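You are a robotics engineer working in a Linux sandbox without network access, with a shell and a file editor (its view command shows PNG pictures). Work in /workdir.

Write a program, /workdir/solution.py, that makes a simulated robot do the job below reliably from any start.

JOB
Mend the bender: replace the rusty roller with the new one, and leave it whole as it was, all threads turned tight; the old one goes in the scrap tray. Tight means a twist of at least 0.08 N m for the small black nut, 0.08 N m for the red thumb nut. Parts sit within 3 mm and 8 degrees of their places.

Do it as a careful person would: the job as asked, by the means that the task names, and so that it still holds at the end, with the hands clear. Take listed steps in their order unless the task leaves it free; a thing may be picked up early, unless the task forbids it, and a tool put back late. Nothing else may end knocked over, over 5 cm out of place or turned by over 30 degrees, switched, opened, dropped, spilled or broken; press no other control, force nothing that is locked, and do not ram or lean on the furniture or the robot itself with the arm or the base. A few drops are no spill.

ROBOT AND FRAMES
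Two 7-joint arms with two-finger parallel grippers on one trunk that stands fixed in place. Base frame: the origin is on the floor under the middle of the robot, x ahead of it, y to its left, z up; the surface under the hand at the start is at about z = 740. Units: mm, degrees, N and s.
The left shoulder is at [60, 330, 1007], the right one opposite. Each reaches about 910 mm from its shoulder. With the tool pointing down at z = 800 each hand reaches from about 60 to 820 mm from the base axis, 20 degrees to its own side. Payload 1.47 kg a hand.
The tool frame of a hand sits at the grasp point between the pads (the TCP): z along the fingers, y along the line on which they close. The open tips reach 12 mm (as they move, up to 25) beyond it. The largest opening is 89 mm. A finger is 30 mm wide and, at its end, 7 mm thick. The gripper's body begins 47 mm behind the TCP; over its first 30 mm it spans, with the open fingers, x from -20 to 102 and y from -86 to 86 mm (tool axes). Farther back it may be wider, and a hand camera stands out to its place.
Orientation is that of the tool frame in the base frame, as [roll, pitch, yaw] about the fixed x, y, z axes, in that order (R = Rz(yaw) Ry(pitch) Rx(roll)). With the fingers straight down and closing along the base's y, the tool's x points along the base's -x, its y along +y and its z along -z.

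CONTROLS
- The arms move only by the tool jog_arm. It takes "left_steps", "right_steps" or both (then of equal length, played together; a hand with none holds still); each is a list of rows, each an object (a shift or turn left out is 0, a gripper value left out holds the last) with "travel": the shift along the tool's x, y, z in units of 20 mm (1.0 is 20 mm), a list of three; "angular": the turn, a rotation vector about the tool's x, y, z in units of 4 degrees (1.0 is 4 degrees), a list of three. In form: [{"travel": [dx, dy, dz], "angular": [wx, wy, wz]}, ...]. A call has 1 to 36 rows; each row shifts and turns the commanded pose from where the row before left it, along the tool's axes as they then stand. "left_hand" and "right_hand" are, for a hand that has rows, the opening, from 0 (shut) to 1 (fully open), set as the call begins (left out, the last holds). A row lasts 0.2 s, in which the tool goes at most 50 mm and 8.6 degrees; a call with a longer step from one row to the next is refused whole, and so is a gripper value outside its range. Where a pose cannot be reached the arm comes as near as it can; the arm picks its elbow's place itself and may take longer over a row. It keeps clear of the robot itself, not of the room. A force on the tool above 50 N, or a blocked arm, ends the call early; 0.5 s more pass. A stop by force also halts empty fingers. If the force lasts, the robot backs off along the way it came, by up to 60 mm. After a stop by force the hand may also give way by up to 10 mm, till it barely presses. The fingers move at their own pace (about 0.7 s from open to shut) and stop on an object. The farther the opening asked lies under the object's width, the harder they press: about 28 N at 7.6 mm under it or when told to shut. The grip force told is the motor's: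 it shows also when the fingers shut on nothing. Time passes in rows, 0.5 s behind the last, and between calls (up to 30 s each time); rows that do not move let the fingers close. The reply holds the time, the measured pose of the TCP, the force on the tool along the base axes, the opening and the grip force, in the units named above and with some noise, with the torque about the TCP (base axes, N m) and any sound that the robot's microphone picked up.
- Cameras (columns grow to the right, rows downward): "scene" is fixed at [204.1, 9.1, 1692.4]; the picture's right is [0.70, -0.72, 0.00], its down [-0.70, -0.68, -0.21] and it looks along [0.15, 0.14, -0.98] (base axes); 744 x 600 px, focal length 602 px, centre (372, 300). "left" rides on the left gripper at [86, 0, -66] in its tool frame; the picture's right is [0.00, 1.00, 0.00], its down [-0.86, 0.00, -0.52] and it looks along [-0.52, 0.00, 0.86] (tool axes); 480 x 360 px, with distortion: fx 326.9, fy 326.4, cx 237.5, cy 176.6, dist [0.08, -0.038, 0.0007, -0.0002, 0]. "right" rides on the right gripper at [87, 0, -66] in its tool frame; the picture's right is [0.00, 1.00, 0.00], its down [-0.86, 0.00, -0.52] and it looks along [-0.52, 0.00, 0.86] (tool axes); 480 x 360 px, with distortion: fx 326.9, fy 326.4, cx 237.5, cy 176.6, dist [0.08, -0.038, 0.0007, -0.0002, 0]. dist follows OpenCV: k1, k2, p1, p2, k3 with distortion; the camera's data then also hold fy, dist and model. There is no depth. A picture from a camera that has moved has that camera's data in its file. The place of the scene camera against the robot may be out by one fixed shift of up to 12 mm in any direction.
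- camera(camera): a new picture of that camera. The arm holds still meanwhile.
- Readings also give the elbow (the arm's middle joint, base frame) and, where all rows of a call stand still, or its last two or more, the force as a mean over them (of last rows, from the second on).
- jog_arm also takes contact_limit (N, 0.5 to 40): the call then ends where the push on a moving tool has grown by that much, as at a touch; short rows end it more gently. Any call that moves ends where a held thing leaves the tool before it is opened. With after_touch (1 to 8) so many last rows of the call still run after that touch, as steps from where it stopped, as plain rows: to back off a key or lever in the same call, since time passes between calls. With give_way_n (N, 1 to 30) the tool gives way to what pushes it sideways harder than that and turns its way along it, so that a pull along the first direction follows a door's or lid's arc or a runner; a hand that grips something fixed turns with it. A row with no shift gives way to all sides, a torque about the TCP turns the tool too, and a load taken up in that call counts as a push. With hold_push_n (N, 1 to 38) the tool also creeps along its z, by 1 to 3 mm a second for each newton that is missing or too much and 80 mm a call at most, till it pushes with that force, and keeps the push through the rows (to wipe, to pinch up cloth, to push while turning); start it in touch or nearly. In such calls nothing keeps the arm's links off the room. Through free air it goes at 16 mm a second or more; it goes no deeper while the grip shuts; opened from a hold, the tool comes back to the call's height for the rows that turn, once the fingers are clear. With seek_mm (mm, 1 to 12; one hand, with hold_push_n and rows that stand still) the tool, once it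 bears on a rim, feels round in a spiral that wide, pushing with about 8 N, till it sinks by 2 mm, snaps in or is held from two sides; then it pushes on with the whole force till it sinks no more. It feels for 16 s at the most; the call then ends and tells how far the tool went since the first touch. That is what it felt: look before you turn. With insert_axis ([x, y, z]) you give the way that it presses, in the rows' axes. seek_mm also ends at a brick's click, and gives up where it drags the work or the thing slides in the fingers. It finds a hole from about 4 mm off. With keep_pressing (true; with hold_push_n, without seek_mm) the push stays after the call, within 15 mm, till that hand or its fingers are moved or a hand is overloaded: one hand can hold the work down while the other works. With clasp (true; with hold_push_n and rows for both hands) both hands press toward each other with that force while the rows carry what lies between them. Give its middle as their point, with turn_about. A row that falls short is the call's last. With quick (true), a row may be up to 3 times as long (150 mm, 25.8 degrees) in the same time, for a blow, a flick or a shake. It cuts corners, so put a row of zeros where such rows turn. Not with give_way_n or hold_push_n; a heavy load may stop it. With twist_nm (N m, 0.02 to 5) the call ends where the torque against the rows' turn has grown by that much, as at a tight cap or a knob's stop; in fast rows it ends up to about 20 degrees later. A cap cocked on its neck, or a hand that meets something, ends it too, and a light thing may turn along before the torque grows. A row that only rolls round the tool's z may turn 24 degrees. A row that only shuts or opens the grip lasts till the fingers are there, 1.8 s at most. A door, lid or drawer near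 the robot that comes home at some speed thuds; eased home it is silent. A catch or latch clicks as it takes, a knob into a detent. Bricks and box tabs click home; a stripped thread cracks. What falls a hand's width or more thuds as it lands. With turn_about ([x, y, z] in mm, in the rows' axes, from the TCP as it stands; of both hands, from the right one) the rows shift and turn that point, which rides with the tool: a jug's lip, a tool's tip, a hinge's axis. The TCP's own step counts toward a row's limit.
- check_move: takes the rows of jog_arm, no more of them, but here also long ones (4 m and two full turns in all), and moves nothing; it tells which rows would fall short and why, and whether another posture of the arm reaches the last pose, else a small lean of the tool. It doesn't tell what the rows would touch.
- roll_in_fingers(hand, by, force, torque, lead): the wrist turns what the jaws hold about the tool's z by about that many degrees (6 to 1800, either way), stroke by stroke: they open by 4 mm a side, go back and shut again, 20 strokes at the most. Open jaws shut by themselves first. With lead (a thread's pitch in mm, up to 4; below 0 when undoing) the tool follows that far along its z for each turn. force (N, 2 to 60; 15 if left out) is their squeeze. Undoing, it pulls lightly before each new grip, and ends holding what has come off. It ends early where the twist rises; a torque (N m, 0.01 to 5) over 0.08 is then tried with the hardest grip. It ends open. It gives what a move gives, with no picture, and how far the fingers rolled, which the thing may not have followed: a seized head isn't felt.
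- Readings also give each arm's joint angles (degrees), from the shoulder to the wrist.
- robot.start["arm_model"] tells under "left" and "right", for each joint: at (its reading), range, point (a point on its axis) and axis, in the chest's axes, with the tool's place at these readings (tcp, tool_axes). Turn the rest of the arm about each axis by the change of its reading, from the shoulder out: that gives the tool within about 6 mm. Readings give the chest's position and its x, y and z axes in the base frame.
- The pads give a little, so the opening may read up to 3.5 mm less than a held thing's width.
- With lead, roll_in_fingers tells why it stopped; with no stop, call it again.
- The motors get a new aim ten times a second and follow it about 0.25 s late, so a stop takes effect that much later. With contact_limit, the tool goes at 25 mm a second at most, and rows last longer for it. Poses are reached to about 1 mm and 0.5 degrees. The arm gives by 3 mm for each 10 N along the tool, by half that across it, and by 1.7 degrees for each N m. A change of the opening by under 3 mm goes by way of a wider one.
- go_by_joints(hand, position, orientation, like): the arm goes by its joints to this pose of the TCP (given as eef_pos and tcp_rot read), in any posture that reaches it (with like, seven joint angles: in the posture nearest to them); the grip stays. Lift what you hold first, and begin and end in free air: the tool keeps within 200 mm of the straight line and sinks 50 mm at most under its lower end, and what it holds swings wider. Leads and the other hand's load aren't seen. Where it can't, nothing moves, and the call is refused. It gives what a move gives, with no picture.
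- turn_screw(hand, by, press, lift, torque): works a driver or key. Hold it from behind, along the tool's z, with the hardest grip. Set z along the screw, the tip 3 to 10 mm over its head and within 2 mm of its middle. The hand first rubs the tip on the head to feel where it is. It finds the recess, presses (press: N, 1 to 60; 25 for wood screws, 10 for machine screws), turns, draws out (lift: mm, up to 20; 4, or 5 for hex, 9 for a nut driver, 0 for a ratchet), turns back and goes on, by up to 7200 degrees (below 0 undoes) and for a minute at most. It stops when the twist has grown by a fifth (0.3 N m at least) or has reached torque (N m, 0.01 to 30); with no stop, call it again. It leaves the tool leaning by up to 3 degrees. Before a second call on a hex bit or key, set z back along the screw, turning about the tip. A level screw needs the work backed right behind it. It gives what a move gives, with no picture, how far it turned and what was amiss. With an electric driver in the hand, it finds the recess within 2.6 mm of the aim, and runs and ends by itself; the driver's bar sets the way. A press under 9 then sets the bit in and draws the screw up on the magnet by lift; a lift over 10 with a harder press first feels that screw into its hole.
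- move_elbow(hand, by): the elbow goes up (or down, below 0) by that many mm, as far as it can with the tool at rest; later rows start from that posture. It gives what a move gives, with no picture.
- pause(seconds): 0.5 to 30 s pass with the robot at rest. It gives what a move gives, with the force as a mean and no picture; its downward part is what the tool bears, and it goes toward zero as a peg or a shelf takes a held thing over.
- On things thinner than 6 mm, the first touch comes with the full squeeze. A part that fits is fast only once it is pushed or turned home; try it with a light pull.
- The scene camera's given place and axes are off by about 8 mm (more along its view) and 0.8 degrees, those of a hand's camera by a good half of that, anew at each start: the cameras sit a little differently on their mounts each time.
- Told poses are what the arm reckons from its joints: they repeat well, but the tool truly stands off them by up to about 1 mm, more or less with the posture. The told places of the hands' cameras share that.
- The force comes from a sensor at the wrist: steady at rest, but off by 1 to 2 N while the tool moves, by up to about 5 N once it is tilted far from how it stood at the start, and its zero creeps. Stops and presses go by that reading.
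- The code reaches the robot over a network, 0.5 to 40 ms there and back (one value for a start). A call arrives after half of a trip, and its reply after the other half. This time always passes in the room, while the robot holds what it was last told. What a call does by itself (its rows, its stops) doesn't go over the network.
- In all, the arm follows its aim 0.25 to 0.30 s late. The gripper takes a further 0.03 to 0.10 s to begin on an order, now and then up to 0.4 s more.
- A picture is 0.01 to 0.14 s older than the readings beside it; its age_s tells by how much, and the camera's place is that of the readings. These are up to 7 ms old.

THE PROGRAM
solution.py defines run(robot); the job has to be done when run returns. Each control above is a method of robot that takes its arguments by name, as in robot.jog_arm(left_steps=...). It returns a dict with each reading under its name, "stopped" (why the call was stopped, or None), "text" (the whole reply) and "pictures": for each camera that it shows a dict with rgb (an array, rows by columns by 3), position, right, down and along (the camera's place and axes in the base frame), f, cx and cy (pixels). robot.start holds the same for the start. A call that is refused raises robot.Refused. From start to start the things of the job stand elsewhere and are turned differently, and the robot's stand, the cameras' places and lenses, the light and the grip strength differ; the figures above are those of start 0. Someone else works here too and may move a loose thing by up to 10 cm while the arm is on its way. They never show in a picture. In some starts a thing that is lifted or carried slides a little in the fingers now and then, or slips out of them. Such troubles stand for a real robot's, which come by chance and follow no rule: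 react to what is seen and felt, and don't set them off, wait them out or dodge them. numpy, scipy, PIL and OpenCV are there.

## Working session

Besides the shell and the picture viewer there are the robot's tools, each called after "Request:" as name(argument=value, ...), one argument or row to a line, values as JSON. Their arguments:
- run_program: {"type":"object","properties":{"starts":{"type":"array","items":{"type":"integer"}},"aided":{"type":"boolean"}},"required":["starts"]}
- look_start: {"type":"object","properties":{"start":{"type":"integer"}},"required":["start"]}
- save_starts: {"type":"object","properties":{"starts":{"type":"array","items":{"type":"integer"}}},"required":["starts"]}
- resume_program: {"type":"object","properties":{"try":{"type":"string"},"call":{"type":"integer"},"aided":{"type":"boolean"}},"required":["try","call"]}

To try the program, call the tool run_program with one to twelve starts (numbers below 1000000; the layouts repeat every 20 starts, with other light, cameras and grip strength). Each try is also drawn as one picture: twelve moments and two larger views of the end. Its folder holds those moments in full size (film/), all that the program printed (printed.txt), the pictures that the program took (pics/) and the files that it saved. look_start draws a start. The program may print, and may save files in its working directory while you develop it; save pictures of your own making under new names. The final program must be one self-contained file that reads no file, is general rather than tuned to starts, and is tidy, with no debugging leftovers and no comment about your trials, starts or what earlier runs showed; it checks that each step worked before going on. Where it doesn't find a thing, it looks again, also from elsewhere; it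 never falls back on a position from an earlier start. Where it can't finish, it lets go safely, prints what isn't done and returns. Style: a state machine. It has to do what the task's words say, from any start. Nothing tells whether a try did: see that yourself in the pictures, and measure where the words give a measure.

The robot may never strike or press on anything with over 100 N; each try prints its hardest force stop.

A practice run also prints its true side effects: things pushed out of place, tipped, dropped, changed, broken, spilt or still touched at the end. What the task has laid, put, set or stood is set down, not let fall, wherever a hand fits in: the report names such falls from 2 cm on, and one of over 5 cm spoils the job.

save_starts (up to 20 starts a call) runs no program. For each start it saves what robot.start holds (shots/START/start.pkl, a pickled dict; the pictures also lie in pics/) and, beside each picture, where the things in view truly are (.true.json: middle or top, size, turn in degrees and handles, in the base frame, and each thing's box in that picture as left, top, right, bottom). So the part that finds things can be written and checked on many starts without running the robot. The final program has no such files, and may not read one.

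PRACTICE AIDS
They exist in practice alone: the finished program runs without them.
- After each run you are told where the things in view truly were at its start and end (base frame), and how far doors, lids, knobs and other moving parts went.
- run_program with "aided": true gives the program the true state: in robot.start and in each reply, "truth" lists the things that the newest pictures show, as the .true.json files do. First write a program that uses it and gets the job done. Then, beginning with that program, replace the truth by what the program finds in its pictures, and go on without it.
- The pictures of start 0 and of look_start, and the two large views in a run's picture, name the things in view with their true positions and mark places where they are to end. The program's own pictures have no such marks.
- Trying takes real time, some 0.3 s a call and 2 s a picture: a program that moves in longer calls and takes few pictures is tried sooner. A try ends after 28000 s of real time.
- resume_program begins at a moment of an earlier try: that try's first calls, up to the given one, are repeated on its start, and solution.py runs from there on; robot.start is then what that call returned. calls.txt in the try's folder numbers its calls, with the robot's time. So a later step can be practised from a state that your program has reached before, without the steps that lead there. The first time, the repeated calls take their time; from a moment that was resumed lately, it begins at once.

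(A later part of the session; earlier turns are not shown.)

Request:
run_program(
  starts=[0],
  aided=true,
)

```text
start 0: the program ran to its end; ended at 860 s after 656 calls; force stops 0; side effects: none; picture: runs/016_start0/film.png
truly, at the start (base frame, mm): new roller middle [392.0, -86.0, 758.0], turned -131.0 degrees; brass guide roller middle [426.0, 103.0, 767.0], turned -90.0 degrees; brass guide roller middle [426.0, 37.0, 767.0], turned -90.0 degrees; crank middle [403.0, 35.0, 805.0], turned -90.0 degrees; white spacer middle [403.0, 70.0, 802.0], turned -90.0 degrees; small black nut middle [426.0, 103.0, 779.0], turned -90.0 degrees; small black nut middle [426.0, 37.0, 779.0], turned -90.0 degrees; red thumb nut middle [403.0, 70.0, 813.0], turned -90.0 degrees; rusty roller middle [403.0, 70.0, 778.0], turned -90.0 degrees; scrap top [349.0, 266.0, 744.0], turned -125.0 degrees; scrap tray middle [349.0, 266.0, 754.0], turned -125.0 degrees; pick carton middle [403.0, -240.0, 749.0], turned -82.0 degrees; knob carton middle [483.0, -250.0, 752.0], turned -96.0 degrees; pickup carton middle [568.0, -240.0, 753.0], turned -86.0 degrees; wax tin middle [323.0, -250.0, 749.0], turned -90.0 degrees; bender leaflet middle [700.0, 191.0, 873.0], turned -84.0 degrees
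truly, at the end (base frame, mm): new roller middle [392.0, -86.0, 758.0], turned -131.0 degrees; brass guide roller middle [426.0, 103.0, 767.0], turned -90.0 degrees; brass guide roller middle [426.0, 37.0, 767.0], turned -90.0 degrees; crank middle [520.0, -4.0, 760.0], turned -90.0 degrees; white spacer middle [520.0, 106.0, 745.0], turned 90.0 degrees; small black nut middle [426.0, 103.0, 779.0], turned -90.0 degrees; small black nut middle [426.0, 37.0, 779.0], turned -90.0 degrees; red thumb nut middle [520.0, 68.0, 746.0], turned -91.0 degrees; rusty roller middle [349.0, 265.0, 762.0], turned -116.0 degrees; scrap top [349.0, 266.0, 744.0], turned -125.0 degrees; scrap tray middle [349.0, 266.0, 754.0], turned -125.0 degrees
truly, parts that move: blue card box inner wall turns from 90 (shut) to 0 (open) degrees: 0 at the start, 0 to 0 on the way, 0 at the end; blue card box wall top turns from 90 (shut) to 0 (open) degrees: 0 at the start, 0 to 0 on the way, 0 at the end; blue card box right front ear turns from 90 (shut) to 0 (open) degrees: -0 at the start, -0 to -0 on the way, -0 at the end
search: the rusty roller is not to be seen
search: the rusty roller is not to be seen
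search: the rusty roller is not to be seen
search: the rusty roller is not to be seen
search: the rusty roller is not to be seen
search: the rusty roller is not to be seen
search: the rusty roller is not to be seen
search: the rusty roller is not to be seen
search: the rusty roller is not to be seen
search: the rusty roller is not to be seen
search: the rusty roller is not to be seen
search: the rusty roller is not to be seen
search: the rusty roller is not to be seen
search: the rusty roller is not to be seen
search: the rusty roller is not to be seen
search: the rusty roller is not to be seen
search: the rusty roller is not to be seen
search: the rusty roller is not to be seen
search: the rusty roller is not to be seen
search: the rusty roller is not to be seen
Not done
```

```bash
cd /workdir && grep -n '' runs/016_start0/out.txt | sed -n 1,235p | cut -d: -f2- | cut -c1-175
```

```text
STATE park_left_arm None cpu 0
   #1 go_b 0 t2 [ 652.2  204.3 1499.4   16.7   35.8  -65.7] F [-0.2, 0.8, -0.8] Mz -0.12 op 88.8 J7 -151.2   
STATE find_bender None cpu 0
   #2 jog_ 3 t3 [ 446.1 -122.6 1139.1    0.    -0.     0. ] F [0.2, 0.0, -0.4] Mz 0.0 op 88.8 J7 -150.3 {'right_hand': 1.0}  
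   #4 jog_ 27 t9 [ 400.8    0.  1149.5 -179.9    0.1   30.9] F [-0.4, 0.3, -1.1] Mz -0.03 op 88.8 J7 55.2   
   #5 pic 0
      sightings bender [405.  75. 740.] q 0.66; [663.  83. 740.] q 0.09; [409. 156. 740.] q 0.07
STATE survey None cpu 1
   #6 check reaches the last pose from here; it does with the tool turned by [13.0, 0.0, 8.0] degrees about the base axes)
   #8 jog_ 10 t12 [ 404.5  222.1 1148.4 -122.1    0.    30.8] F [0.9, 0.6, -0.1] Mz 0.03 op 88.8 J7 5.3   
   #9 pic 1
   #11 jog_ 10 t15 [ 495.8   75.  1148.9 -180.1   -0.2   31.3] F [-0.3, 0.2, -1.1] Mz -0.02 op 88.8 J7 59.7   
   #12 pic 2
   #14 jog_ 7 t17 [ 386.4  -74.4 1149.2 -180.1   -0.    30.9] F [-0.3, 0.5, -1.0] Mz -0.05 op 88.8 J7 50.5   
   #15 pic 3
STATE measure_bender None cpu 1
   #17 jog_ 11 t20 [ 415.    91.2  890.5 -234.9   -0.2    0.2] F [0.0, 0.2, -0.1] Mz 0.0 op 88.8 J7 110.6   
   #18 pic 4
   #20 jog_ 11 t23 [ 433.    62.6  932.9 -170.1   -0.3    0.1] F [-0.2, 0.3, 0.0] Mz 0.0 op 88.8 J7 43.0   
   #21 pic 5
   #23 jog_ 24 t28 [387.9  98.2 890.6 -10.2   0.1  -0.2] F [0.0, 0.1, 0.0] Mz 0.0 op 88.8 J7 -100.9   
   #24 pic 6
   #26 jog_ 10 t31 [406.5 125.3 950.9 -69.9   0.2  -0.1] F [-0.2, 0.1, 0.0] Mz -0.01 op 88.8 J7 -46.2   
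   #27 pic 7
   #29 jog_ 5 t33 [404.9  71.9 873.7 -90.2  -0.1  -0.1] F [-0.2, 0.1, 0.1] Mz 0.0 op 88.8 J7 -29.8   
   #30 pic 8
      calibrated [402.46  69.39 740.  ] yaw -0.3 tilt 0.0 q 0.76 mount [ 2.52  2.83 -1.49]
   #31 jog_ 3 t35 [402.4  69.2 859.9 -90.1  -0.1  -0.2] F [-0.1, 0.1, 0.0] Mz 0.0 op 0.0 J7 -29.3 {'right_hand': 0.0}  
   #32 jog_ 20 t39 [402.3  69.3 843.8 -90.1  -0.1  -0.2] F [0.0, -0.1, 0.4] Mz 0.0 op 0.0 J7 -28.4 {'contact_limit': 2} stopped in row 16 (right hand): the force on the tool c
   #33 jog_ 1 t40 [402.7  69.1 864.4 -90.   -0.    0.3] F [0.0, 0.1, -0.1] Mz -0.01 op 0.0 J7 -30.1   
      seen_on_post crank [402.48  69.42 784.74] yaw -90.3 tilt 0.0 q 0.71
   #34 jog_ 1 t42 [402.5  69.2 864.2 -90.    0.1   0.3] F [-0.2, 0.3, 0.0] Mz -0.01 op 88.8 J7 -30.1 {'right_hand': 1.0}  
   #35 move 0 t44 [402.7  69.2 864.3 -90.    0.1   0.3] F [-0.1, 0.2, -0.1] Mz -0.01 op 88.8 J7 -38.0 {'by': 200}  ['right hand out of reach, approached as far as the arm can:
STATE search scrap tray cpu 4
   #36 jog_ 3 t45 [402.7  68.6 889.  -90.   -0.    0.3] F [0.0, 0.2, 0.0] Mz 0.0 op 88.8 J7 -38.3 {'right_hand': 1.0}  
      sightings scrap tray [348. 265. 740.] q 0.99; [387. 237. 740.] q 0.26; [378. 306. 740.] q 0.23; [320. 227. 740.] q 0.23
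      sightings scrap tray [353. 263. 740.] q 0.54; [321. 216. 740.] q 0.09; [379. 211. 740.] q 0.05
      sightings scrap tray [347. 248. 740.] q 0.13; [378. 205. 740.] q 0.07; [324. 194. 740.] q 0.06
   #38 jog_ 7 t48 [ 344.3  257.9  916.4 -115.7    0.1   19.9] F [0.8, 0.5, 0.2] Mz 0.02 op 88.8 J7 4.5   
   #39 pic 9
      settle scrap tray [348.63 264.77 739.7 ] yaw 54.3 tilt 0.0 q 0.86
   #40 move 0 t49 [ 344.1  258.1  916.5 -115.7    0.1   19.9] F [0.6, 0.5, 0.2] Mz 0.01 op 88.8 J7 4.5 {'by': 200}  ['right hand out of reach, approached as far as the arm can
STATE search new roller cpu 5
   #41 jog_ 3 t50 [ 344.1  258.1  916.5 -115.7    0.1   19.9] F [0.6, 0.5, 0.3] Mz 0.01 op 88.8 J7 4.5 {'right_hand': 1.0}  
      sightings new roller [213. 185. 740.] q 0.25; [625. 110. 740.] q 0.23; [223. 218. 740.] q 0.10; [156. 139. 740.] q 0.03
      sightings new roller [390. -85. 740.] q 0.68; [ 570. -226.  740.] q 0.44; [620. 112. 740.] q 0.22; [641. -18. 740.] q 0.19
      sightings new roller [ 402. -235.  740.] q 0.35; [390. -86. 740.] q 0.32; [623. 124. 740.] q 0.26; [224.  35. 740.] q 0.11
   #43 jog_ 12 t56 [ 371.5  -98.8  842.9 -143.3   -0.1   20.1] F [0.3, 0.5, -0.3] Mz -0.02 op 88.8 J7 1.7   
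   #44 pic 10
      settle new roller [390.96 -87.32 739.7 ] yaw -42.6 tilt 0.0 q 0.76
   #45 move 0 t57 [ 371.5  -98.7  842.9 -143.3   -0.1   20.1] F [0.3, 0.4, -0.3] Mz -0.02 op 88.8 J7 1.8 {'by': 200}  ['right hand out of reach, approached as far as the arm c
STATE unscrew red thumb nut cpu 8
   #46 jog_ 10 t60 [403.6  68.7 863.5 -90.2  -0.   -0.2] F [0.1, 0.0, 0.1] Mz 0.0 op 40.7 J7 -41.6 {'right_hand': 0.47}  
   #47 pic 11
      look_at_post [402.74  69.35 739.7 ] yaw -0.2 tilt 0.0
   #48 jog_ 1 t61 [403.8  69.1 855.4 -90.3  -0.   -0.2] F [0.0, 0.1, 0.2] Mz 0.0 op 40.7 J7 -41.6   
   #49 jog_ 6 t62 [402.8  69.2 833.9 -90.3  -0.   -0.2] F [0.0, -0.1, 0.0] Mz 0.0 op 40.7 J7 -41.6 {'contact_limit': 5}  
   #50 jog_ 1 t64 [402.7  69.1 834.  -90.3  -0.   -0.2] F [-0.7, 0.0, 0.3] Mz -0.01 op 26.6 J7 -41.6 {'right_hand': 0.0}  
   #51 pic 12
      seen_in_hand red thumb nut [ 0.95 -0.04 26.9 ] (was [ 0.34  0.   26.9 ]) q 0.70
   #52 roll 0 t135 [402.7  69.4 837.1  30.   -0.6  -0.3] F [-0.3, 0.0, 0.2] Mz -0.01 op 41.1 J7 -147.5 {'by': -1080, 'lead': -1.0}  ['fingers rolled: -841.0']
      TRUTH white spacer [403.0, 70.0, 802.0] 90.0 tilt 4 [796.0, 807.0]
      TRUTH red thumb nut [403.0, 70.0, 815.0] 30.0 tilt 0 [809.0, 822.0]
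   #53 roll 0 t207 [ 402.9   69.4  841.4 -299.9   -1.1   -0.2] F [-0.1, -0.1, -0.2] Mz 0.0 op 41.1 J7 -171.9 {'by': -1080, 'lead': -1.0}  ['fingers rolled: -930.0']
      TRUTH red thumb nut [403.0, 70.0, 818.0] -120.0 tilt 0 [812.0, 825.0]
   #54 roll 0 t251 [ 403.6   69.3  848.2 -299.7   -0.5    0.2] F [-0.2, -0.2, 0.0] Mz 0.0 op 27.4 J7 -171.4 {'by': -1080, 'lead': -1.0} it has come off its thread and is still
      TRUTH red thumb nut [403.0, 69.0, 824.0] 60.0 tilt 2 [817.0, 831.0]
STATE lift red thumb nut cpu 9
   #55 jog_ 1 t252 [ 403.5   69.   852.1 -299.7   -0.6    0.2] F [-0.3, 0.0, -0.4] Mz 0.01 op 27.4 J7 -171.7 {'contact_limit': 15}  
      TRUTH red thumb nut [403.0, 69.0, 828.0] 60.0 tilt 2 [821.0, 836.0]
STATE put_aside red thumb nut cpu 9
   #57 jog_ 21 t257 [520.1  67.7 844.7 -89.9  -0.   -0.1] F [-0.2, -0.3, -0.3] Mz 0.0 op 27.4 J7 -40.9   
      TRUTH red thumb nut [520.0, 68.0, 821.0] -90.0 tilt 2 [814.0, 828.0]
   #58 jog_ 4 t259 [520.   68.  796.6 -90.3  -0.   -0.1] F [0.1, 0.5, -0.1] Mz 0.0 op 27.4 J7 -39.4   
      TRUTH red thumb nut [520.0, 68.0, 773.0] -91.0 tilt 2 [766.0, 780.0]
   #59 pic 13
   #60 jog_ 22 t263 [520.2  67.7 770.7 -90.3  -0.   -0.1] F [-0.1, 0.1, -0.2] Mz 0.0 op 27.4 J7 -38.9 {'contact_limit': 2.5} stopped in row 19 (right hand): the force on the t
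      TRUTH red thumb nut [521.0, 68.0, 747.0] -91.0 tilt 2 [740.0, 754.0]
   #61 jog_ 1 t264 [520.2  67.7 770.6 -90.3  -0.   -0.1] F [-0.2, -0.2, -0.3] Mz 0.0 op 41.1 J7 -38.9 {'right_hand': 0.47}  
   #62 jog_ 5 t266 [519.7  67.9 811.2 -90.3  -0.   -0.1] F [-0.3, -0.1, -0.3] Mz 0.0 op 41.1 J7 -39.7   
   #63 pic 14
      settle red thumb nut [519.98  67.15 739.7 ] yaw -90.3 tilt 0.0 q 0.80
   #64 move 0 t266 [519.8  67.8 811.  -90.3  -0.   -0.1] F [-0.3, -0.1, -0.2] Mz 0.0 op 41.1 J7 -39.7 {'by': 200}  ['right hand out of reach, approached as far as the arm can:
STATE take white spacer cpu 9
   #66 jog_ 6 t268 [402.9  69.  866.5 -90.3  -0.   -0.1] F [-0.2, 0.0, 0.0] Mz 0.0 op 35.1 J7 -33.3 {'right_hand': 0.4}  
   #67 pic 15
      look_at_post [402.99  69.46 739.7 ] yaw -0.3 tilt 0.0
      seen_on_post white spacer [402.78  69.36 796.84] yaw -90.3 tilt 0.0 q 0.64
   #68 jog_ 1 t269 [402.9  69.1 862.2 -90.3  -0.   -0.1] F [-0.2, 0.0, -0.2] Mz 0.0 op 35.1 J7 -33.1   
   #69 jog_ 10 t272 [402.4  68.7 823.4 -90.3   0.1  -0.1] F [-0.2, 0.3, -0.2] Mz 0.0 op 35.1 J7 -31.5 {'contact_limit': 5}  
   #70 jog_ 1 t273 [402.5  68.8 823.5 -90.3   0.1  -0.1] F [-0.1, 0.1, 0.0] Mz 0.0 op 21.1 J7 -31.5 {'right_hand': 0.0}  
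   #71 pic 16
      seen_in_hand white spacer [-0.87  0.26 27.1 ] (was [ 0.71  0.   27.1 ]) q 0.46
STATE lift white spacer cpu 9
   #72 jog_ 6 t275 [402.6  68.7 853.1 -90.3   0.1  -0.1] F [-0.2, 0.0, -0.3] Mz -0.01 op 21.1 J7 -32.8 {'contact_limit': 15}  
      TRUTH white spacer [403.0, 70.0, 831.0] 90.0 tilt 4 [826.0, 837.0]
STATE put_aside white spacer cpu 9
   #74 jog_ 5 t277 [520.1 105.3 829.4 -90.3   0.1  -0.1] F [-0.4, 0.3, 0.0] Mz -0.01 op 21.1 J7 -37.5   
      TRUTH white spacer [520.0, 106.0, 808.0] 90.0 tilt 4 [802.0, 813.0]
   #75 jog_ 4 t278 [519.1 105.2 796.7 -90.3   0.1  -0.1] F [-0.3, -0.2, -0.1] Mz 0.0 op 21.1 J7 -36.9   
      TRUTH white spacer [519.0, 106.0, 775.0] 90.0 tilt 4 [769.0, 781.0]
   #76 pic 17
   #77 jog_ 22 t283 [520.1 104.7 767.2 -90.3   0.1  -0.1] F [-0.2, 0.0, 0.3] Mz 0.01 op 21.1 J7 -36.4 {'contact_limit': 2.5} stopped in row 21 (right hand): the force on the t
      TRUTH white spacer [520.0, 106.0, 746.0] 90.0 tilt 4 [740.0, 751.0]
   #78 jog_ 1 t284 [520.  104.6 767.1 -90.3   0.1  -0.1] F [-0.3, 0.0, -0.4] Mz 0.0 op 35.5 J7 -36.4 {'right_hand': 0.4}  
      TRUTH white spacer [520.0, 106.0, 745.0] 90.0 tilt 0 [740.0, 750.0]
   #79 jog_ 5 t285 [519.4 104.9 807.6 -90.3   0.1  -0.1] F [-0.4, 0.0, -0.1] Mz -0.01 op 35.5 J7 -37.1   
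   #80 pic 18
      settle white spacer [519.92 105.6  739.7 ] yaw -90.3 tilt 0.0 q 0.84
   #81 move 0 t287 [519.8 104.7 807.5 -90.3   0.1  -0.1] F [-0.1, -0.1, -0.2] Mz 0.01 op 35.5 J7 -44.2 {'by': 200}  ['right hand out of reach, approached as far as the arm can
STATE take crank cpu 9
   #83 jog_ 1 t288 [520.1 105.3 833.2 -90.3  -0.   -0.1] F [0.0, 0.0, -0.3] Mz 0.0 op 35.5 J7 -44.2   
   #84 jog_ 6 t289 [402.6  49.1 855.  -90.3  -0.   -0.1] F [-0.3, -0.1, -0.3] Mz 0.0 op 39.6 J7 -39.9 {'right_hand': 0.45}  
   #85 pic 19
      look_at_post [402.92  69.09 739.7 ] yaw -0.3 tilt 0.0
      seen_on_post crank [402.43  68.76 783.32] yaw -90.0 tilt 0.0 q 0.51
   #86 jog_ 1 t291 [402.9  49.3 850.4 -89.8   0.1  -0.1] F [-0.2, 0.0, 0.2] Mz 0.0 op 39.6 J7 -40.3   
   #87 jog_ 10 t294 [403.   49.2 811.9 -89.8   0.1  -0.1] F [-0.1, 0.1, 0.0] Mz 0.0 op 39.6 J7 -39.6 {'contact_limit': 5}  
   #88 jog_ 1 t295 [402.8  49.2 812.6 -89.8   0.1  -0.1] F [-0.1, -0.1, 0.0] Mz 0.0 op 25.9 J7 -39.6 {'right_hand': 0.0}  
   #89 pic 20
      seen_in_hand crank [19.18  0.14 26.57] (was [19.94  0.   26.56]) q 0.43
STATE lift crank cpu 10
   #90 jog_ 8 t297 [403.1  48.9 852.1 -89.8   0.1  -0.1] F [-0.2, -0.1, -1.3] Mz -0.01 op 25.9 J7 -40.3 {'contact_limit': 15}  
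      TRUTH crank [403.0, 35.0, 844.0] -90.0 tilt 5 [820.0, 868.0]
STATE put_aside crank cpu 10
   #92 jog_ 6 t299 [520.4   9.7 829.  -89.8   0.1  -0.1] F [-0.2, 0.4, -0.5] Mz 0.0 op 25.9 J7 -52.9   
      TRUTH crank [521.0, -5.0, 821.0] -90.0 tilt 5 [797.0, 845.0]
   #93 jog_ 4 t300 [520.    8.8 796.7 -89.8   0.1  -0.1] F [-0.3, 0.0, -0.7] Mz 0.0 op 25.9 J7 -52.6   
      TRUTH crank [520.0, -5.0, 789.0] -90.0 tilt 5 [765.0, 813.0]
   #94 pic 21
   #95 jog_ 22 t304 [520.2   9.  772.  -89.8   0.1  -0.2] F [0.0, 0.0, 0.1] Mz 0.01 op 25.9 J7 -52.4 {'contact_limit': 2.5} stopped in row 17 (right hand): the force on the to
      TRUTH crank [520.0, -5.0, 764.0] -90.0 tilt 4 [740.0, 788.0]
   #96 jog_ 1 t305 [520.2   8.9 771.9 -89.8   0.1  -0.2] F [-0.2, 0.0, 0.1] Mz 0.01 op 39.6 J7 -52.4 {'right_hand': 0.45}  
      TRUTH crank [520.0, -4.0, 760.0] -90.0 tilt 0 [740.0, 781.0]
   #97 jog_ 5 t307 [519.9   9.  811.9 -89.8   0.1  -0.2] F [-0.2, 0.0, -0.3] Mz 0.0 op 39.6 J7 -52.5   
   #98 pic 22
      settle crank [519.41  28.89 739.7 ] yaw -89.8 tilt 0.0 q 0.65
   #99 move 0 t308 [520.    9.  811.9 -89.8   0.1  -0.2] F [-0.3, 0.0, -0.4] Mz 0.0 op 39.6 J7 -52.5 {'by': 200}  ['right hand out of reach, approached as far as the arm can: 
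STATE take rusty roller cpu 11
   #101 jog_ 1 t309 [520.    9.2 849.1 -89.8   0.1  -0.2] F [-0.3, -0.1, 0.1] Mz 0.01 op 39.6 J7 -52.5   
   #102 jog_ 4 t311 [403.4  69.  849.8 -90.4  -0.1  -0.2] F [-0.3, 0.2, -0.2] Mz 0.01 op 39.6 J7 -37.9   
   #103 jog_ 3 t312 [403.2  69.4 842.6 -90.3  -0.   -0.2] F [-0.4, -0.2, -0.1] Mz 0.0 op 28.5 J7 -37.9 {'right_hand': 0.32}  
   #104 pic 23
      look_at_post [402.67  69.37 739.7 ] yaw -0.4 tilt 0.0
      seen_on_post rusty roller [402.9   69.64 760.12] yaw -90.1 tilt 0.0 q 0.66
   #105 jog_ 1 t313 [403.4  69.4 837.5 -90.3  -0.1  -0.2] F [-0.3, -0.1, -0.1] Mz 0.0 op 28.5 J7 -37.8   
   #106 jog_ 7 t315 [403.1  69.7 812.3 -90.3  -0.1  -0.1] F [-0.3, -0.1, 0.0] Mz 0.0 op 28.5 J7 -37.3 {'contact_limit': 5}  
   #107 jog_ 1 t316 [402.9  69.5 811.8 -90.3  -0.   -0.2] F [-0.4, -0.1, 0.0] Mz 0.01 op 14.1 J7 -37.3 {'right_hand': 0.0}  
   #108 pic 24
      seen_in_hand rusty roller [ 0.01  0.4  52.1 ] (was [ 0.05  0.   52.1 ]) q 0.58
STATE lift rusty roller cpu 12
   #109 jog_ 14 t320 [403.6  69.7 878.3 -90.3  -0.   -0.2] F [-0.2, -0.1, -1.9] Mz -0.01 op 14.1 J7 -38.2 {'contact_limit': 15}  
      TRUTH rusty roller [404.0, 70.0, 845.0] -90.0 tilt 0 [827.0, 863.0]
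STATE scrap rusty roller cpu 12
   #111 jog_ 11 t322 [ 349.   265.2  855.7 -116.2   -0.1    0.2] F [-0.3, 0.0, -1.8] Mz 0.01 op 14.1 J7 2.4   
      TRUTH rusty roller [349.0, 266.0, 822.0] -116.0 tilt 0 [804.0, 840.0]
   #112 pic 25
      settle scrap tray [348.78 264.26 739.7 ] yaw 54.3 tilt 0.0 q 0.66
   #113 jog_ 10 t325 [ 349.4  265.5  817.9 -116.1    0.1   -0.2] F [-0.2, 0.0, -1.6] Mz 0.0 op 14.1 J7 2.4 {'contact_limit': 4}  
      TRUTH rusty roller [349.0, 266.0, 784.0] -116.0 tilt 0 [766.0, 802.0]
   #114 jog_ 17 t329 [ 349.1  264.8  795.8 -116.1    0.1   -0.2] F [-0.4, 0.1, -1.7] Mz 0.01 op 14.1 J7 2.6 {'contact_limit': 2.5} stopped in row 16 (right hand): the force on
      TRUTH rusty roller [349.0, 265.0, 762.0] -116.0 tilt 0 [744.0, 780.0]
   #115 jog_ 1 t330 [ 349.1  264.8  795.9 -116.1    0.1   -0.2] F [-0.4, 0.1, 0.0] Mz 0.0 op 27.8 J7 2.6 {'right_hand': 0.32}  
   #116 jog_ 5 t332 [ 348.9  265.   835.5 -116.2    0.1   -0. ] F [-0.3, 0.2, -0.3] Mz 0.0 op 27.8 J7 2.5   
   #117 pic 26
      settle rusty roller [348.98 264.49 743.7 ] yaw -116.4 tilt 0.0 q 0.00
   #118 move 0 t333 [ 348.9  265.   835.3 -116.2    0.1   -0. ] F [-0.3, -0.1, -0.2] Mz 0.0 op 27.8 J7 2.5 {'by': 200}  ['right hand out of reach, approached as far as the arm
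STATE search rusty roller cpu 12
   #119 jog_ 4 t334 [ 349.   265.2  890.1 -116.2    0.1   -0. ] F [-0.3, 0.0, -0.3] Mz -0.01 op 88.8 J7 2.4 {'right_hand': 1.0}  
   #121 jog_ 12 t337 [ 310.2  264.4  939.8 -179.9    0.2   31.1] F [-0.4, 0.4, -1.2] Mz -0.04 op 88.8 J7 88.4   
   #122 pic 27
      sightings rusty roller [220. 323. 740.] q 0.09; [219. 270. 740.] q 0.07; [219. 289. 740.] q 0.06; [219. 240. 740.] q 0.06
   #124 jog_ 8 t340 [ 363.8   69.7 1058.4 -179.8   -0.    31. ] F [-0.5, 0.2, -1.1] Mz -0.03 op 88.8 J7 79.2   
   #125 pic 28
      sightings rusty roller [219. 220. 740.] q 0.09; [218. 201. 740.] q 0.09; [218. 143. 740.] q 0.05; [219. 131. 740.] q 0.05
   #127 jog_ 8 t344 [ 363.9 -129.9 1058.8 -179.8   -0.1   31. ] F [-0.5, 0.6, -1.2] Mz -0.05 op 88.8 J7 72.2   
   #128 pic 29
      sightings rusty roller [218.  21. 740.] q 0.10; [219. -14. 740.] q 0.09; [215.  27. 740.] q 0.07
   #130 jog_ 12 t347 [ 363.5  270.4 1058.5 -179.8   -0.1   30.9] F [-0.6, 0.3, -1.4] Mz -0.02 op 88.8 J7 73.5   
   #131 pic 30
      sightings rusty roller [218. 344. 740.] q 0.09; [219. 257. 740.] q 0.08; [218. 279. 740.] q 0.06; [215. 325. 740.] q 0.03
   #133 jog_ 12 t351 [ 533.8  -49.9 1058.2 -179.8    0.    30.9] F [-0.7, 0.3, -1.1] Mz -0.03 op 88.8 J7 52.5   
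   #134 pic 31
      sightings rusty roller 
   #136 jog_ 8 t354 [ 534.   190.  1058.1 -179.8    0.    30.9] F [-0.7, 0.4, -1.3] Mz -0.04 op 88.8 J7 55.5   
   #137 pic 32
      sightings rusty roller [348. 265. 740.] q 0.00; [373. 267. 740.] q 0.00
   #139 jog_ 11 t357 [ 285.   -30.6 1058.5 -179.8   -0.    31. ] F [-0.5, 0.7, -1.4] Mz -0.06 op 88.8 J7 87.4   
   #140 pic 33
      sightings rusty roller 
   #142 jog_ 7 t359 [ 283.4  169.7 1058.5 -179.8   -0.1   31. ] F [-0.3, 0.5, -1.3] Mz -0.05 op 88.8 J7 87.1   
   #143 pic 34
      sightings rusty roller [348. 266. 740.] q 0.00
!! search: the rusty roller is not to be seen
STATE recover rusty roller cpu 17
   #144 jog_ 1 t360 [ 283.4  169.5 1058.6 -179.8   -0.1   31. ] F [-0.5, 0.4, -1.0] Mz -0.04 op 88.8 J7 87.1 {'contact_limit': 10}  
   #145 move 0 t361 [ 283.4  169.5 1058.6 -179.8   -0.1   31. ] F [-0.6, 0.5, -1.3] Mz -0.05 op 88.8 J7 87.1 {'by': 200}  ['right hand out of reach, approached as far as the a
STATE search rusty roller cpu 17
   #146 jog_ 3 t362 [ 283.4  169.5 1058.6 -179.8   -0.1   31. ] F [-0.6, 0.3, -1.2] Mz -0.04 op 88.8 J7 87.1 {'right_hand': 1.0}  
   #148 jog_ 6 t364 [ 310.4  264.9  938.8 -179.8   -0.1   31. ] F [-0.7, 0.5, -1.0] Mz -0.05 op 88.8 J7 88.1   
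   #149 pic 35
      sightings rusty roller [219. 324. 740.] q 0.08; [219. 270. 740.] q 0.07; [348. 265. 740.] q 0.00
   #151 jog_ 8 t367 [ 363.2   69.3 1059.1 -179.8   -0.    31. ] F [-0.6, 0.5, -1.1] Mz -0.05 op 88.8 J7 79.2   
   #152 pic 36
      sightings rusty roller [219. 220. 740.] q 0.08; [219. 194. 740.] q 0.07; [217. 127. 740.] q 0.04; [219. 143. 740.] q 0.04
   #154 jog_ 7 t370 [ 363.4 -130.4 1058.9 -179.8   -0.    31. ] F [-0.4, 0.5, -1.3] Mz -0.05 op 88.8 J7 71.9   
   #155 pic 37
      sightings rusty roller [217.  -5. 740.] q 0.08; [219.  24. 740.] q 0.06
   #157 jog_ 12 t373 [ 363.6  270.1 1059.2 -180.2    0.1   31. ] F [-0.6, 0.3, -1.2] Mz -0.04 op 88.8 J7 73.9   
   #158 pic 38
      sightings rusty roller [219. 331. 740.] q 0.06; [219. 271. 740.] q 0.04; [237. 351. 740.] q 0.04; [219. 289. 740.] q 0.02
   #160 jog_ 12 t377 [ 533.8  -50.3 1058.4 -180.1    0.1   31. ] F [-0.7, 0.5, -1.1] Mz -0.04 op 88.8 J7 52.9   
   #161 pic 39
      sightings rusty roller 
   #163 jog_ 8 t379 [ 533.4  189.8 1058.6 -180.2    0.1   31. ] F [-0.8, 0.3, -1.0] Mz -0.04 op 88.8 J7 56.0   
   #164 pic 40
      sightings rusty roller [349. 264. 740.] q 0.00; [365. 261. 740.] q 0.00
   #166 jog_ 11 t382 [ 283.8  -31.3 1058.3 -180.1    0.1   31.1] F [-0.5, 0.5, -1.0] Mz -0.06 op 88.8 J7 87.5   
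   #167 pic 41
      sightings rusty roller 
   #169 jog_ 8 t385 [ 284.   169.8 1058.8 -180.1    0.1   31. ] F [-0.6, 0.4, -1.3] Mz -0.05 op 88.8 J7 87.4   
   #170 pic 42
      sightings rusty roller [349. 266. 740.] q 0.00
!! search: the rusty roller is not to be seen
STATE recover rusty roller cpu 20
   #171 jog_ 1 t386 [ 284.   169.6 1058.9 -180.1    0.1   31. ] F [-0.6, 0.6, -1.2] Mz -0.06 op 88.8 J7 87.4 {'contact_limit': 10}  
   #172 move 0 t387 [ 284.   169.6 1058.9 -180.1    0.1   31. ] F [-0.7, 0.5, -1.3] Mz -0.05 op 88.8 J7 87.4 {'by': 200}  ['right hand out of reach, approached as far as the a
STATE search rusty roller cpu 20
   #173 jog_ 3 t388 [ 284.   169.6 1058.9 -180.1    0.1   31. ] F [-0.6, 0.5, -1.2] Mz -0.05 op 88.8 J7 87.4 {'right_hand': 1.0}  
   #175 jog_ 6 t390 [ 309.8  264.   938.3 -180.1    0.1   31. ] F [-0.6, 0.3, -1.2] Mz -0.03 op 88.8 J7 88.7   
   #176 pic 43
      sightings rusty roller [219. 323. 740.] q 0.08; [219. 269. 740.] q 0.07; [208. 325. 740.] q 0.05; [348. 265. 740.] q 0.00
   #178 jog_ 8 t393 [ 363.6   69.2 1058.9 -180.1    0.1   31. ] F [-0.5, 0.2, -1.1] Mz -0.03 op 88.8 J7 79.4   
   #179 pic 44
      sightings rusty roller [219. 219. 740.] q 0.11; [218. 202. 740.] q 0.09; [217. 127. 740.] q 0.07; [219. 150. 740.] q 0.04
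```

```bash
cd /workdir; wc -l src/*; cat src/a_head.py src/b_shapes.py
```

```text
   73 src/a_head.py
  128 src/b_shapes.py
  133 src/c_view.py
  196 src/d_fit.py
  156 src/e_hand.py
   89 src/f_bench.py
  593 src/g_job.py
 1368 total
"""Mend the fret wire bender: swap the rusty roller for the new one and build it up again.

The right arm does the work and its hand camera does the looking; the left arm is parked.
Lengths are in mm, angles in degrees, poses are 4 x 4 matrices in the base frame.
"""
import itertools
import math
from dataclasses import dataclass

import cv2
import numpy as np
from scipy import ndimage
from scipy.spatial.transform import Rotation


# ---------------------------------------------------------------- geometry

def turn(axis, angle):
    return Rotation.from_euler(axis, angle, degrees=True).as_matrix()


def pose_of(place, rotation=np.eye(3)):
    pose = np.eye(4)
    pose[:3, :3], pose[:3, 3] = rotation, place
    return pose


def upright(x, y, z, yaw=0.0):
    return pose_of([x, y, z], turn('z', yaw))


def carry(pose, points):
    return np.asarray(points, float) @ pose[:3, :3].T + pose[:3, 3]


def nudged(pose, step):
    """The pose shifted by step[:3] and turned by step[3:], both in its own axes."""
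    return pose @ pose_of(step[:3], Rotation.from_rotvec(step[3:], degrees=True).as_matrix())


def shifted(pose, shift):
    return pose_of(pose[:3, 3] + shift, pose[:3, :3])


def raised(pose, rise):
    return shifted(pose, [0, 0, rise])


def yaw_of(pose):
    return math.degrees(math.atan2(pose[1, 0], pose[0, 0]))


def tilt_of(pose):
    return math.degrees(math.acos(np.clip(pose[2, 2], -1, 1)))


def wrap(angle, period=360.0):
    return (angle + period / 2) % period - period / 2


def heading(angle):
    return np.array([math.cos(math.radians(angle)), math.sin(math.radians(angle)), 0.0])


def hand_axes(yaw, lean=0.0):
    """Fingers down; at yaw 0 the camera is on the robot's side, and lean tips them towards it."""
    return turn('z', yaw) @ np.diag([-1.0, 1.0, -1.0]) @ turn('y', lean)


def gap(a, b):
    """Level distance between two points."""
    return math.hypot(a[0] - b[0], a[1] - b[1])


# ---------------------------------------------------------------- shapes

class Block:
    """An upright prism with rounded corners; a hole only adds its rims to a shape's edges."""

    def __init__(self, half_x, half_y, corner, low, high, x=0.0, y=0.0, hole=False):
        self.core = np.array([half_x - corner, half_y - corner])
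        self.middle, self.corner = np.array([x, y], float), corner
        self.low, self.high, self.hole = low, high, hole
        spacing = float(np.clip((half_x + half_y) / 12, 1.0, 4.0))
        count = max(2, round(math.pi / 2 * corner / spacing))
        points, normals = [], []
        for side, sign in enumerate([(1, 1), (-1, 1), (-1, -1), (1, -1)]):
            outward, along = heading(90 * side)[:2], heading(90 * side + 90)[:2]
            half = self.core[(side + 1) % 2]
            for at in np.linspace(-half, half, round(2 * half / spacing) + 2)[1:-1]:
                points.append(outward * (self.core[side % 2] + corner) + along * at)
                normals.append(outward)
            for angle in 90 * (side + (np.arange(count) + 0.5) / count):
                points.append(self.core * sign + corner * heading(angle)[:2])
                normals.append(heading(angle)[:2])
        self.outline, self.normals = np.array(points) + self.middle, np.array(normals)
        self.levels = np.linspace(low, high, max(1, round((high - low) / spacing)) + 2)[1:-1]

    def distance(self, points):
        """Signed distance of points from the block's skin."""
        q = np.abs(points[..., :2] - self.middle) - self.core
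        side = np.linalg.norm(np.maximum(q, 0), axis=-1) + np.minimum(q.max(-1), 0) - self.corner
        return np.maximum(side, np.maximum(self.low - points[..., 2], points[..., 2] - self.high))

    def lifted(self, rise):
        return Block(*(self.core + self.corner), self.corner, self.low + rise, self.high + rise, *self.middle, self.hole)

    def edges(self, eye):
        """Points on the rims and on the two contour lines seen from eye, with their tangents."""
        tangents = np.c_[-self.normals[:, 1], self.normals[:, 0], np.zeros(len(self.normals))]
        points = [np.c_[self.outline, np.full(len(self.outline), z)] for z in {self.low, self.high}]
        ways = [tangents] * len(points)
        facing = ((eye[:2] - self.outline) * self.normals).sum(1)
        for i in np.flatnonzero(facing * np.roll(facing, -1) < 0) if not self.hole else []:
            j = (i + 1) % len(facing)
            share = facing[i] / (facing[i] - facing[j])
            at = self.outline[i] * (1 - share) + self.outline[j] * share
            points.append(np.c_[np.tile(at, (len(self.levels), 1)), self.levels])
            ways.append(np.tile([0.0, 0.0, 1.0], (len(self.levels), 1)))
        return np.vstack(points), np.vstack(ways)


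def disc(radius, low, high, x=0.0, y=0.0, hole=False):
    return Block(radius, radius, radius, low, high, x, y, hole)


@dataclass(eq=False)
class Thing:
    """A thing of the job. Its own axes have their origin in its foot, on the axis of its hole."""
    name: str
    colour: str
    blocks: list
    period: float = 0.0        # it looks the same after a turn by this much; 0 if it is round
    width: float = 0.0         # between the pads
    hold: tuple = (0.0, 0.0)   # where the fingertips go: along its x, and over its foot
    seat: float = 0.0          # height of its foot over the table when it is home on the post
    place: str = 'lost'        # post, hand, loose, tray or lost
    pose: np.ndarray = None

    @property
    def body(self):
        return self.blocks, self.pose

    @property
    def height(self):
        return max(block.high for block in self.blocks)

    @property
    def skin(self):
        """Points on its rims, in its own axes."""
        return np.vstack([np.c_[block.outline[::3], np.full(len(block.outline[::3]), z)]
                          for block in self.blocks if not block.hole for z in (block.low, block.high)])

    @property
    def middle(self):
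        """The middle of its lowest block, in its own axes."""
        return np.r_[self.blocks[0].middle, self.blocks[0].high / 2]


PLATE_TOP = 20.0
POST_TOP = 79.0
THREAD_START = 73.2
TRAY_FLOOR = 4.0
GUIDES = [(22.95, -32.95), (22.95, 32.95)]
GUIDE_NUT_FOOT, GUIDE_NUT_TOP = 34.5, 43.3


def make_bender():
    blocks = [Block(52.6, 83.5, 3, 0, PLATE_TOP, 3.5)]
    for x, y in GUIDES:
        blocks += [disc(15.7, 20.3, 33.9, x, y), disc(7.6, GUIDE_NUT_FOOT, GUIDE_NUT_TOP, x, y),
                   disc(2.2, 42.8, 42.8, x, y, hole=True)]
    blocks += [disc(3.9, PLATE_TOP, 66), disc(2.7, 66, POST_TOP)]
    return Thing('bender', 'green', blocks, period=360)


def make_tray():
    return Thing('scrap tray', 'yellow', [Block(55, 55, 8, 0, 28)], period=90)


def make_roller(name, colour):
    blocks = [disc(19.7, 0, 13.8), disc(11.95, 13.8, 26.1), Block(6.9, 6.9, 0.3, 26.1, 35.7),
              disc(4.05, 0, 35.7, hole=True)]
    return Thing(name, colour, blocks, period=90, width=14.0, hold=(0, 28.0), seat=20.0)


def make_crank():
    blocks = [Block(48.2, 12.7, 12.6, 0, 10, 35), disc(8.6, 10, 38, 70),
              Block(7.4, 7.4, 0.3, 0, 10, hole=True)]
    return Thing('crank', 'pale', blocks, period=360, width=25.8, hold=(20, 2.0), seat=46.3)


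def make_spacer():
    blocks = [disc(10.8, 0, 9.8), disc(4.1, 0, 9.8, hole=True)]
    return Thing('white spacer', 'pale', blocks, width=21.5, hold=(0, 2.5), seat=56.7)


def make_nut():
    blocks = [disc(13.65, 0, 12.5), disc(3.0, 0, 12.5, hole=True)]
    return Thing('red thumb nut', 'red', blocks, width=27.3, hold=(0, 2.5), seat=67.4)
```

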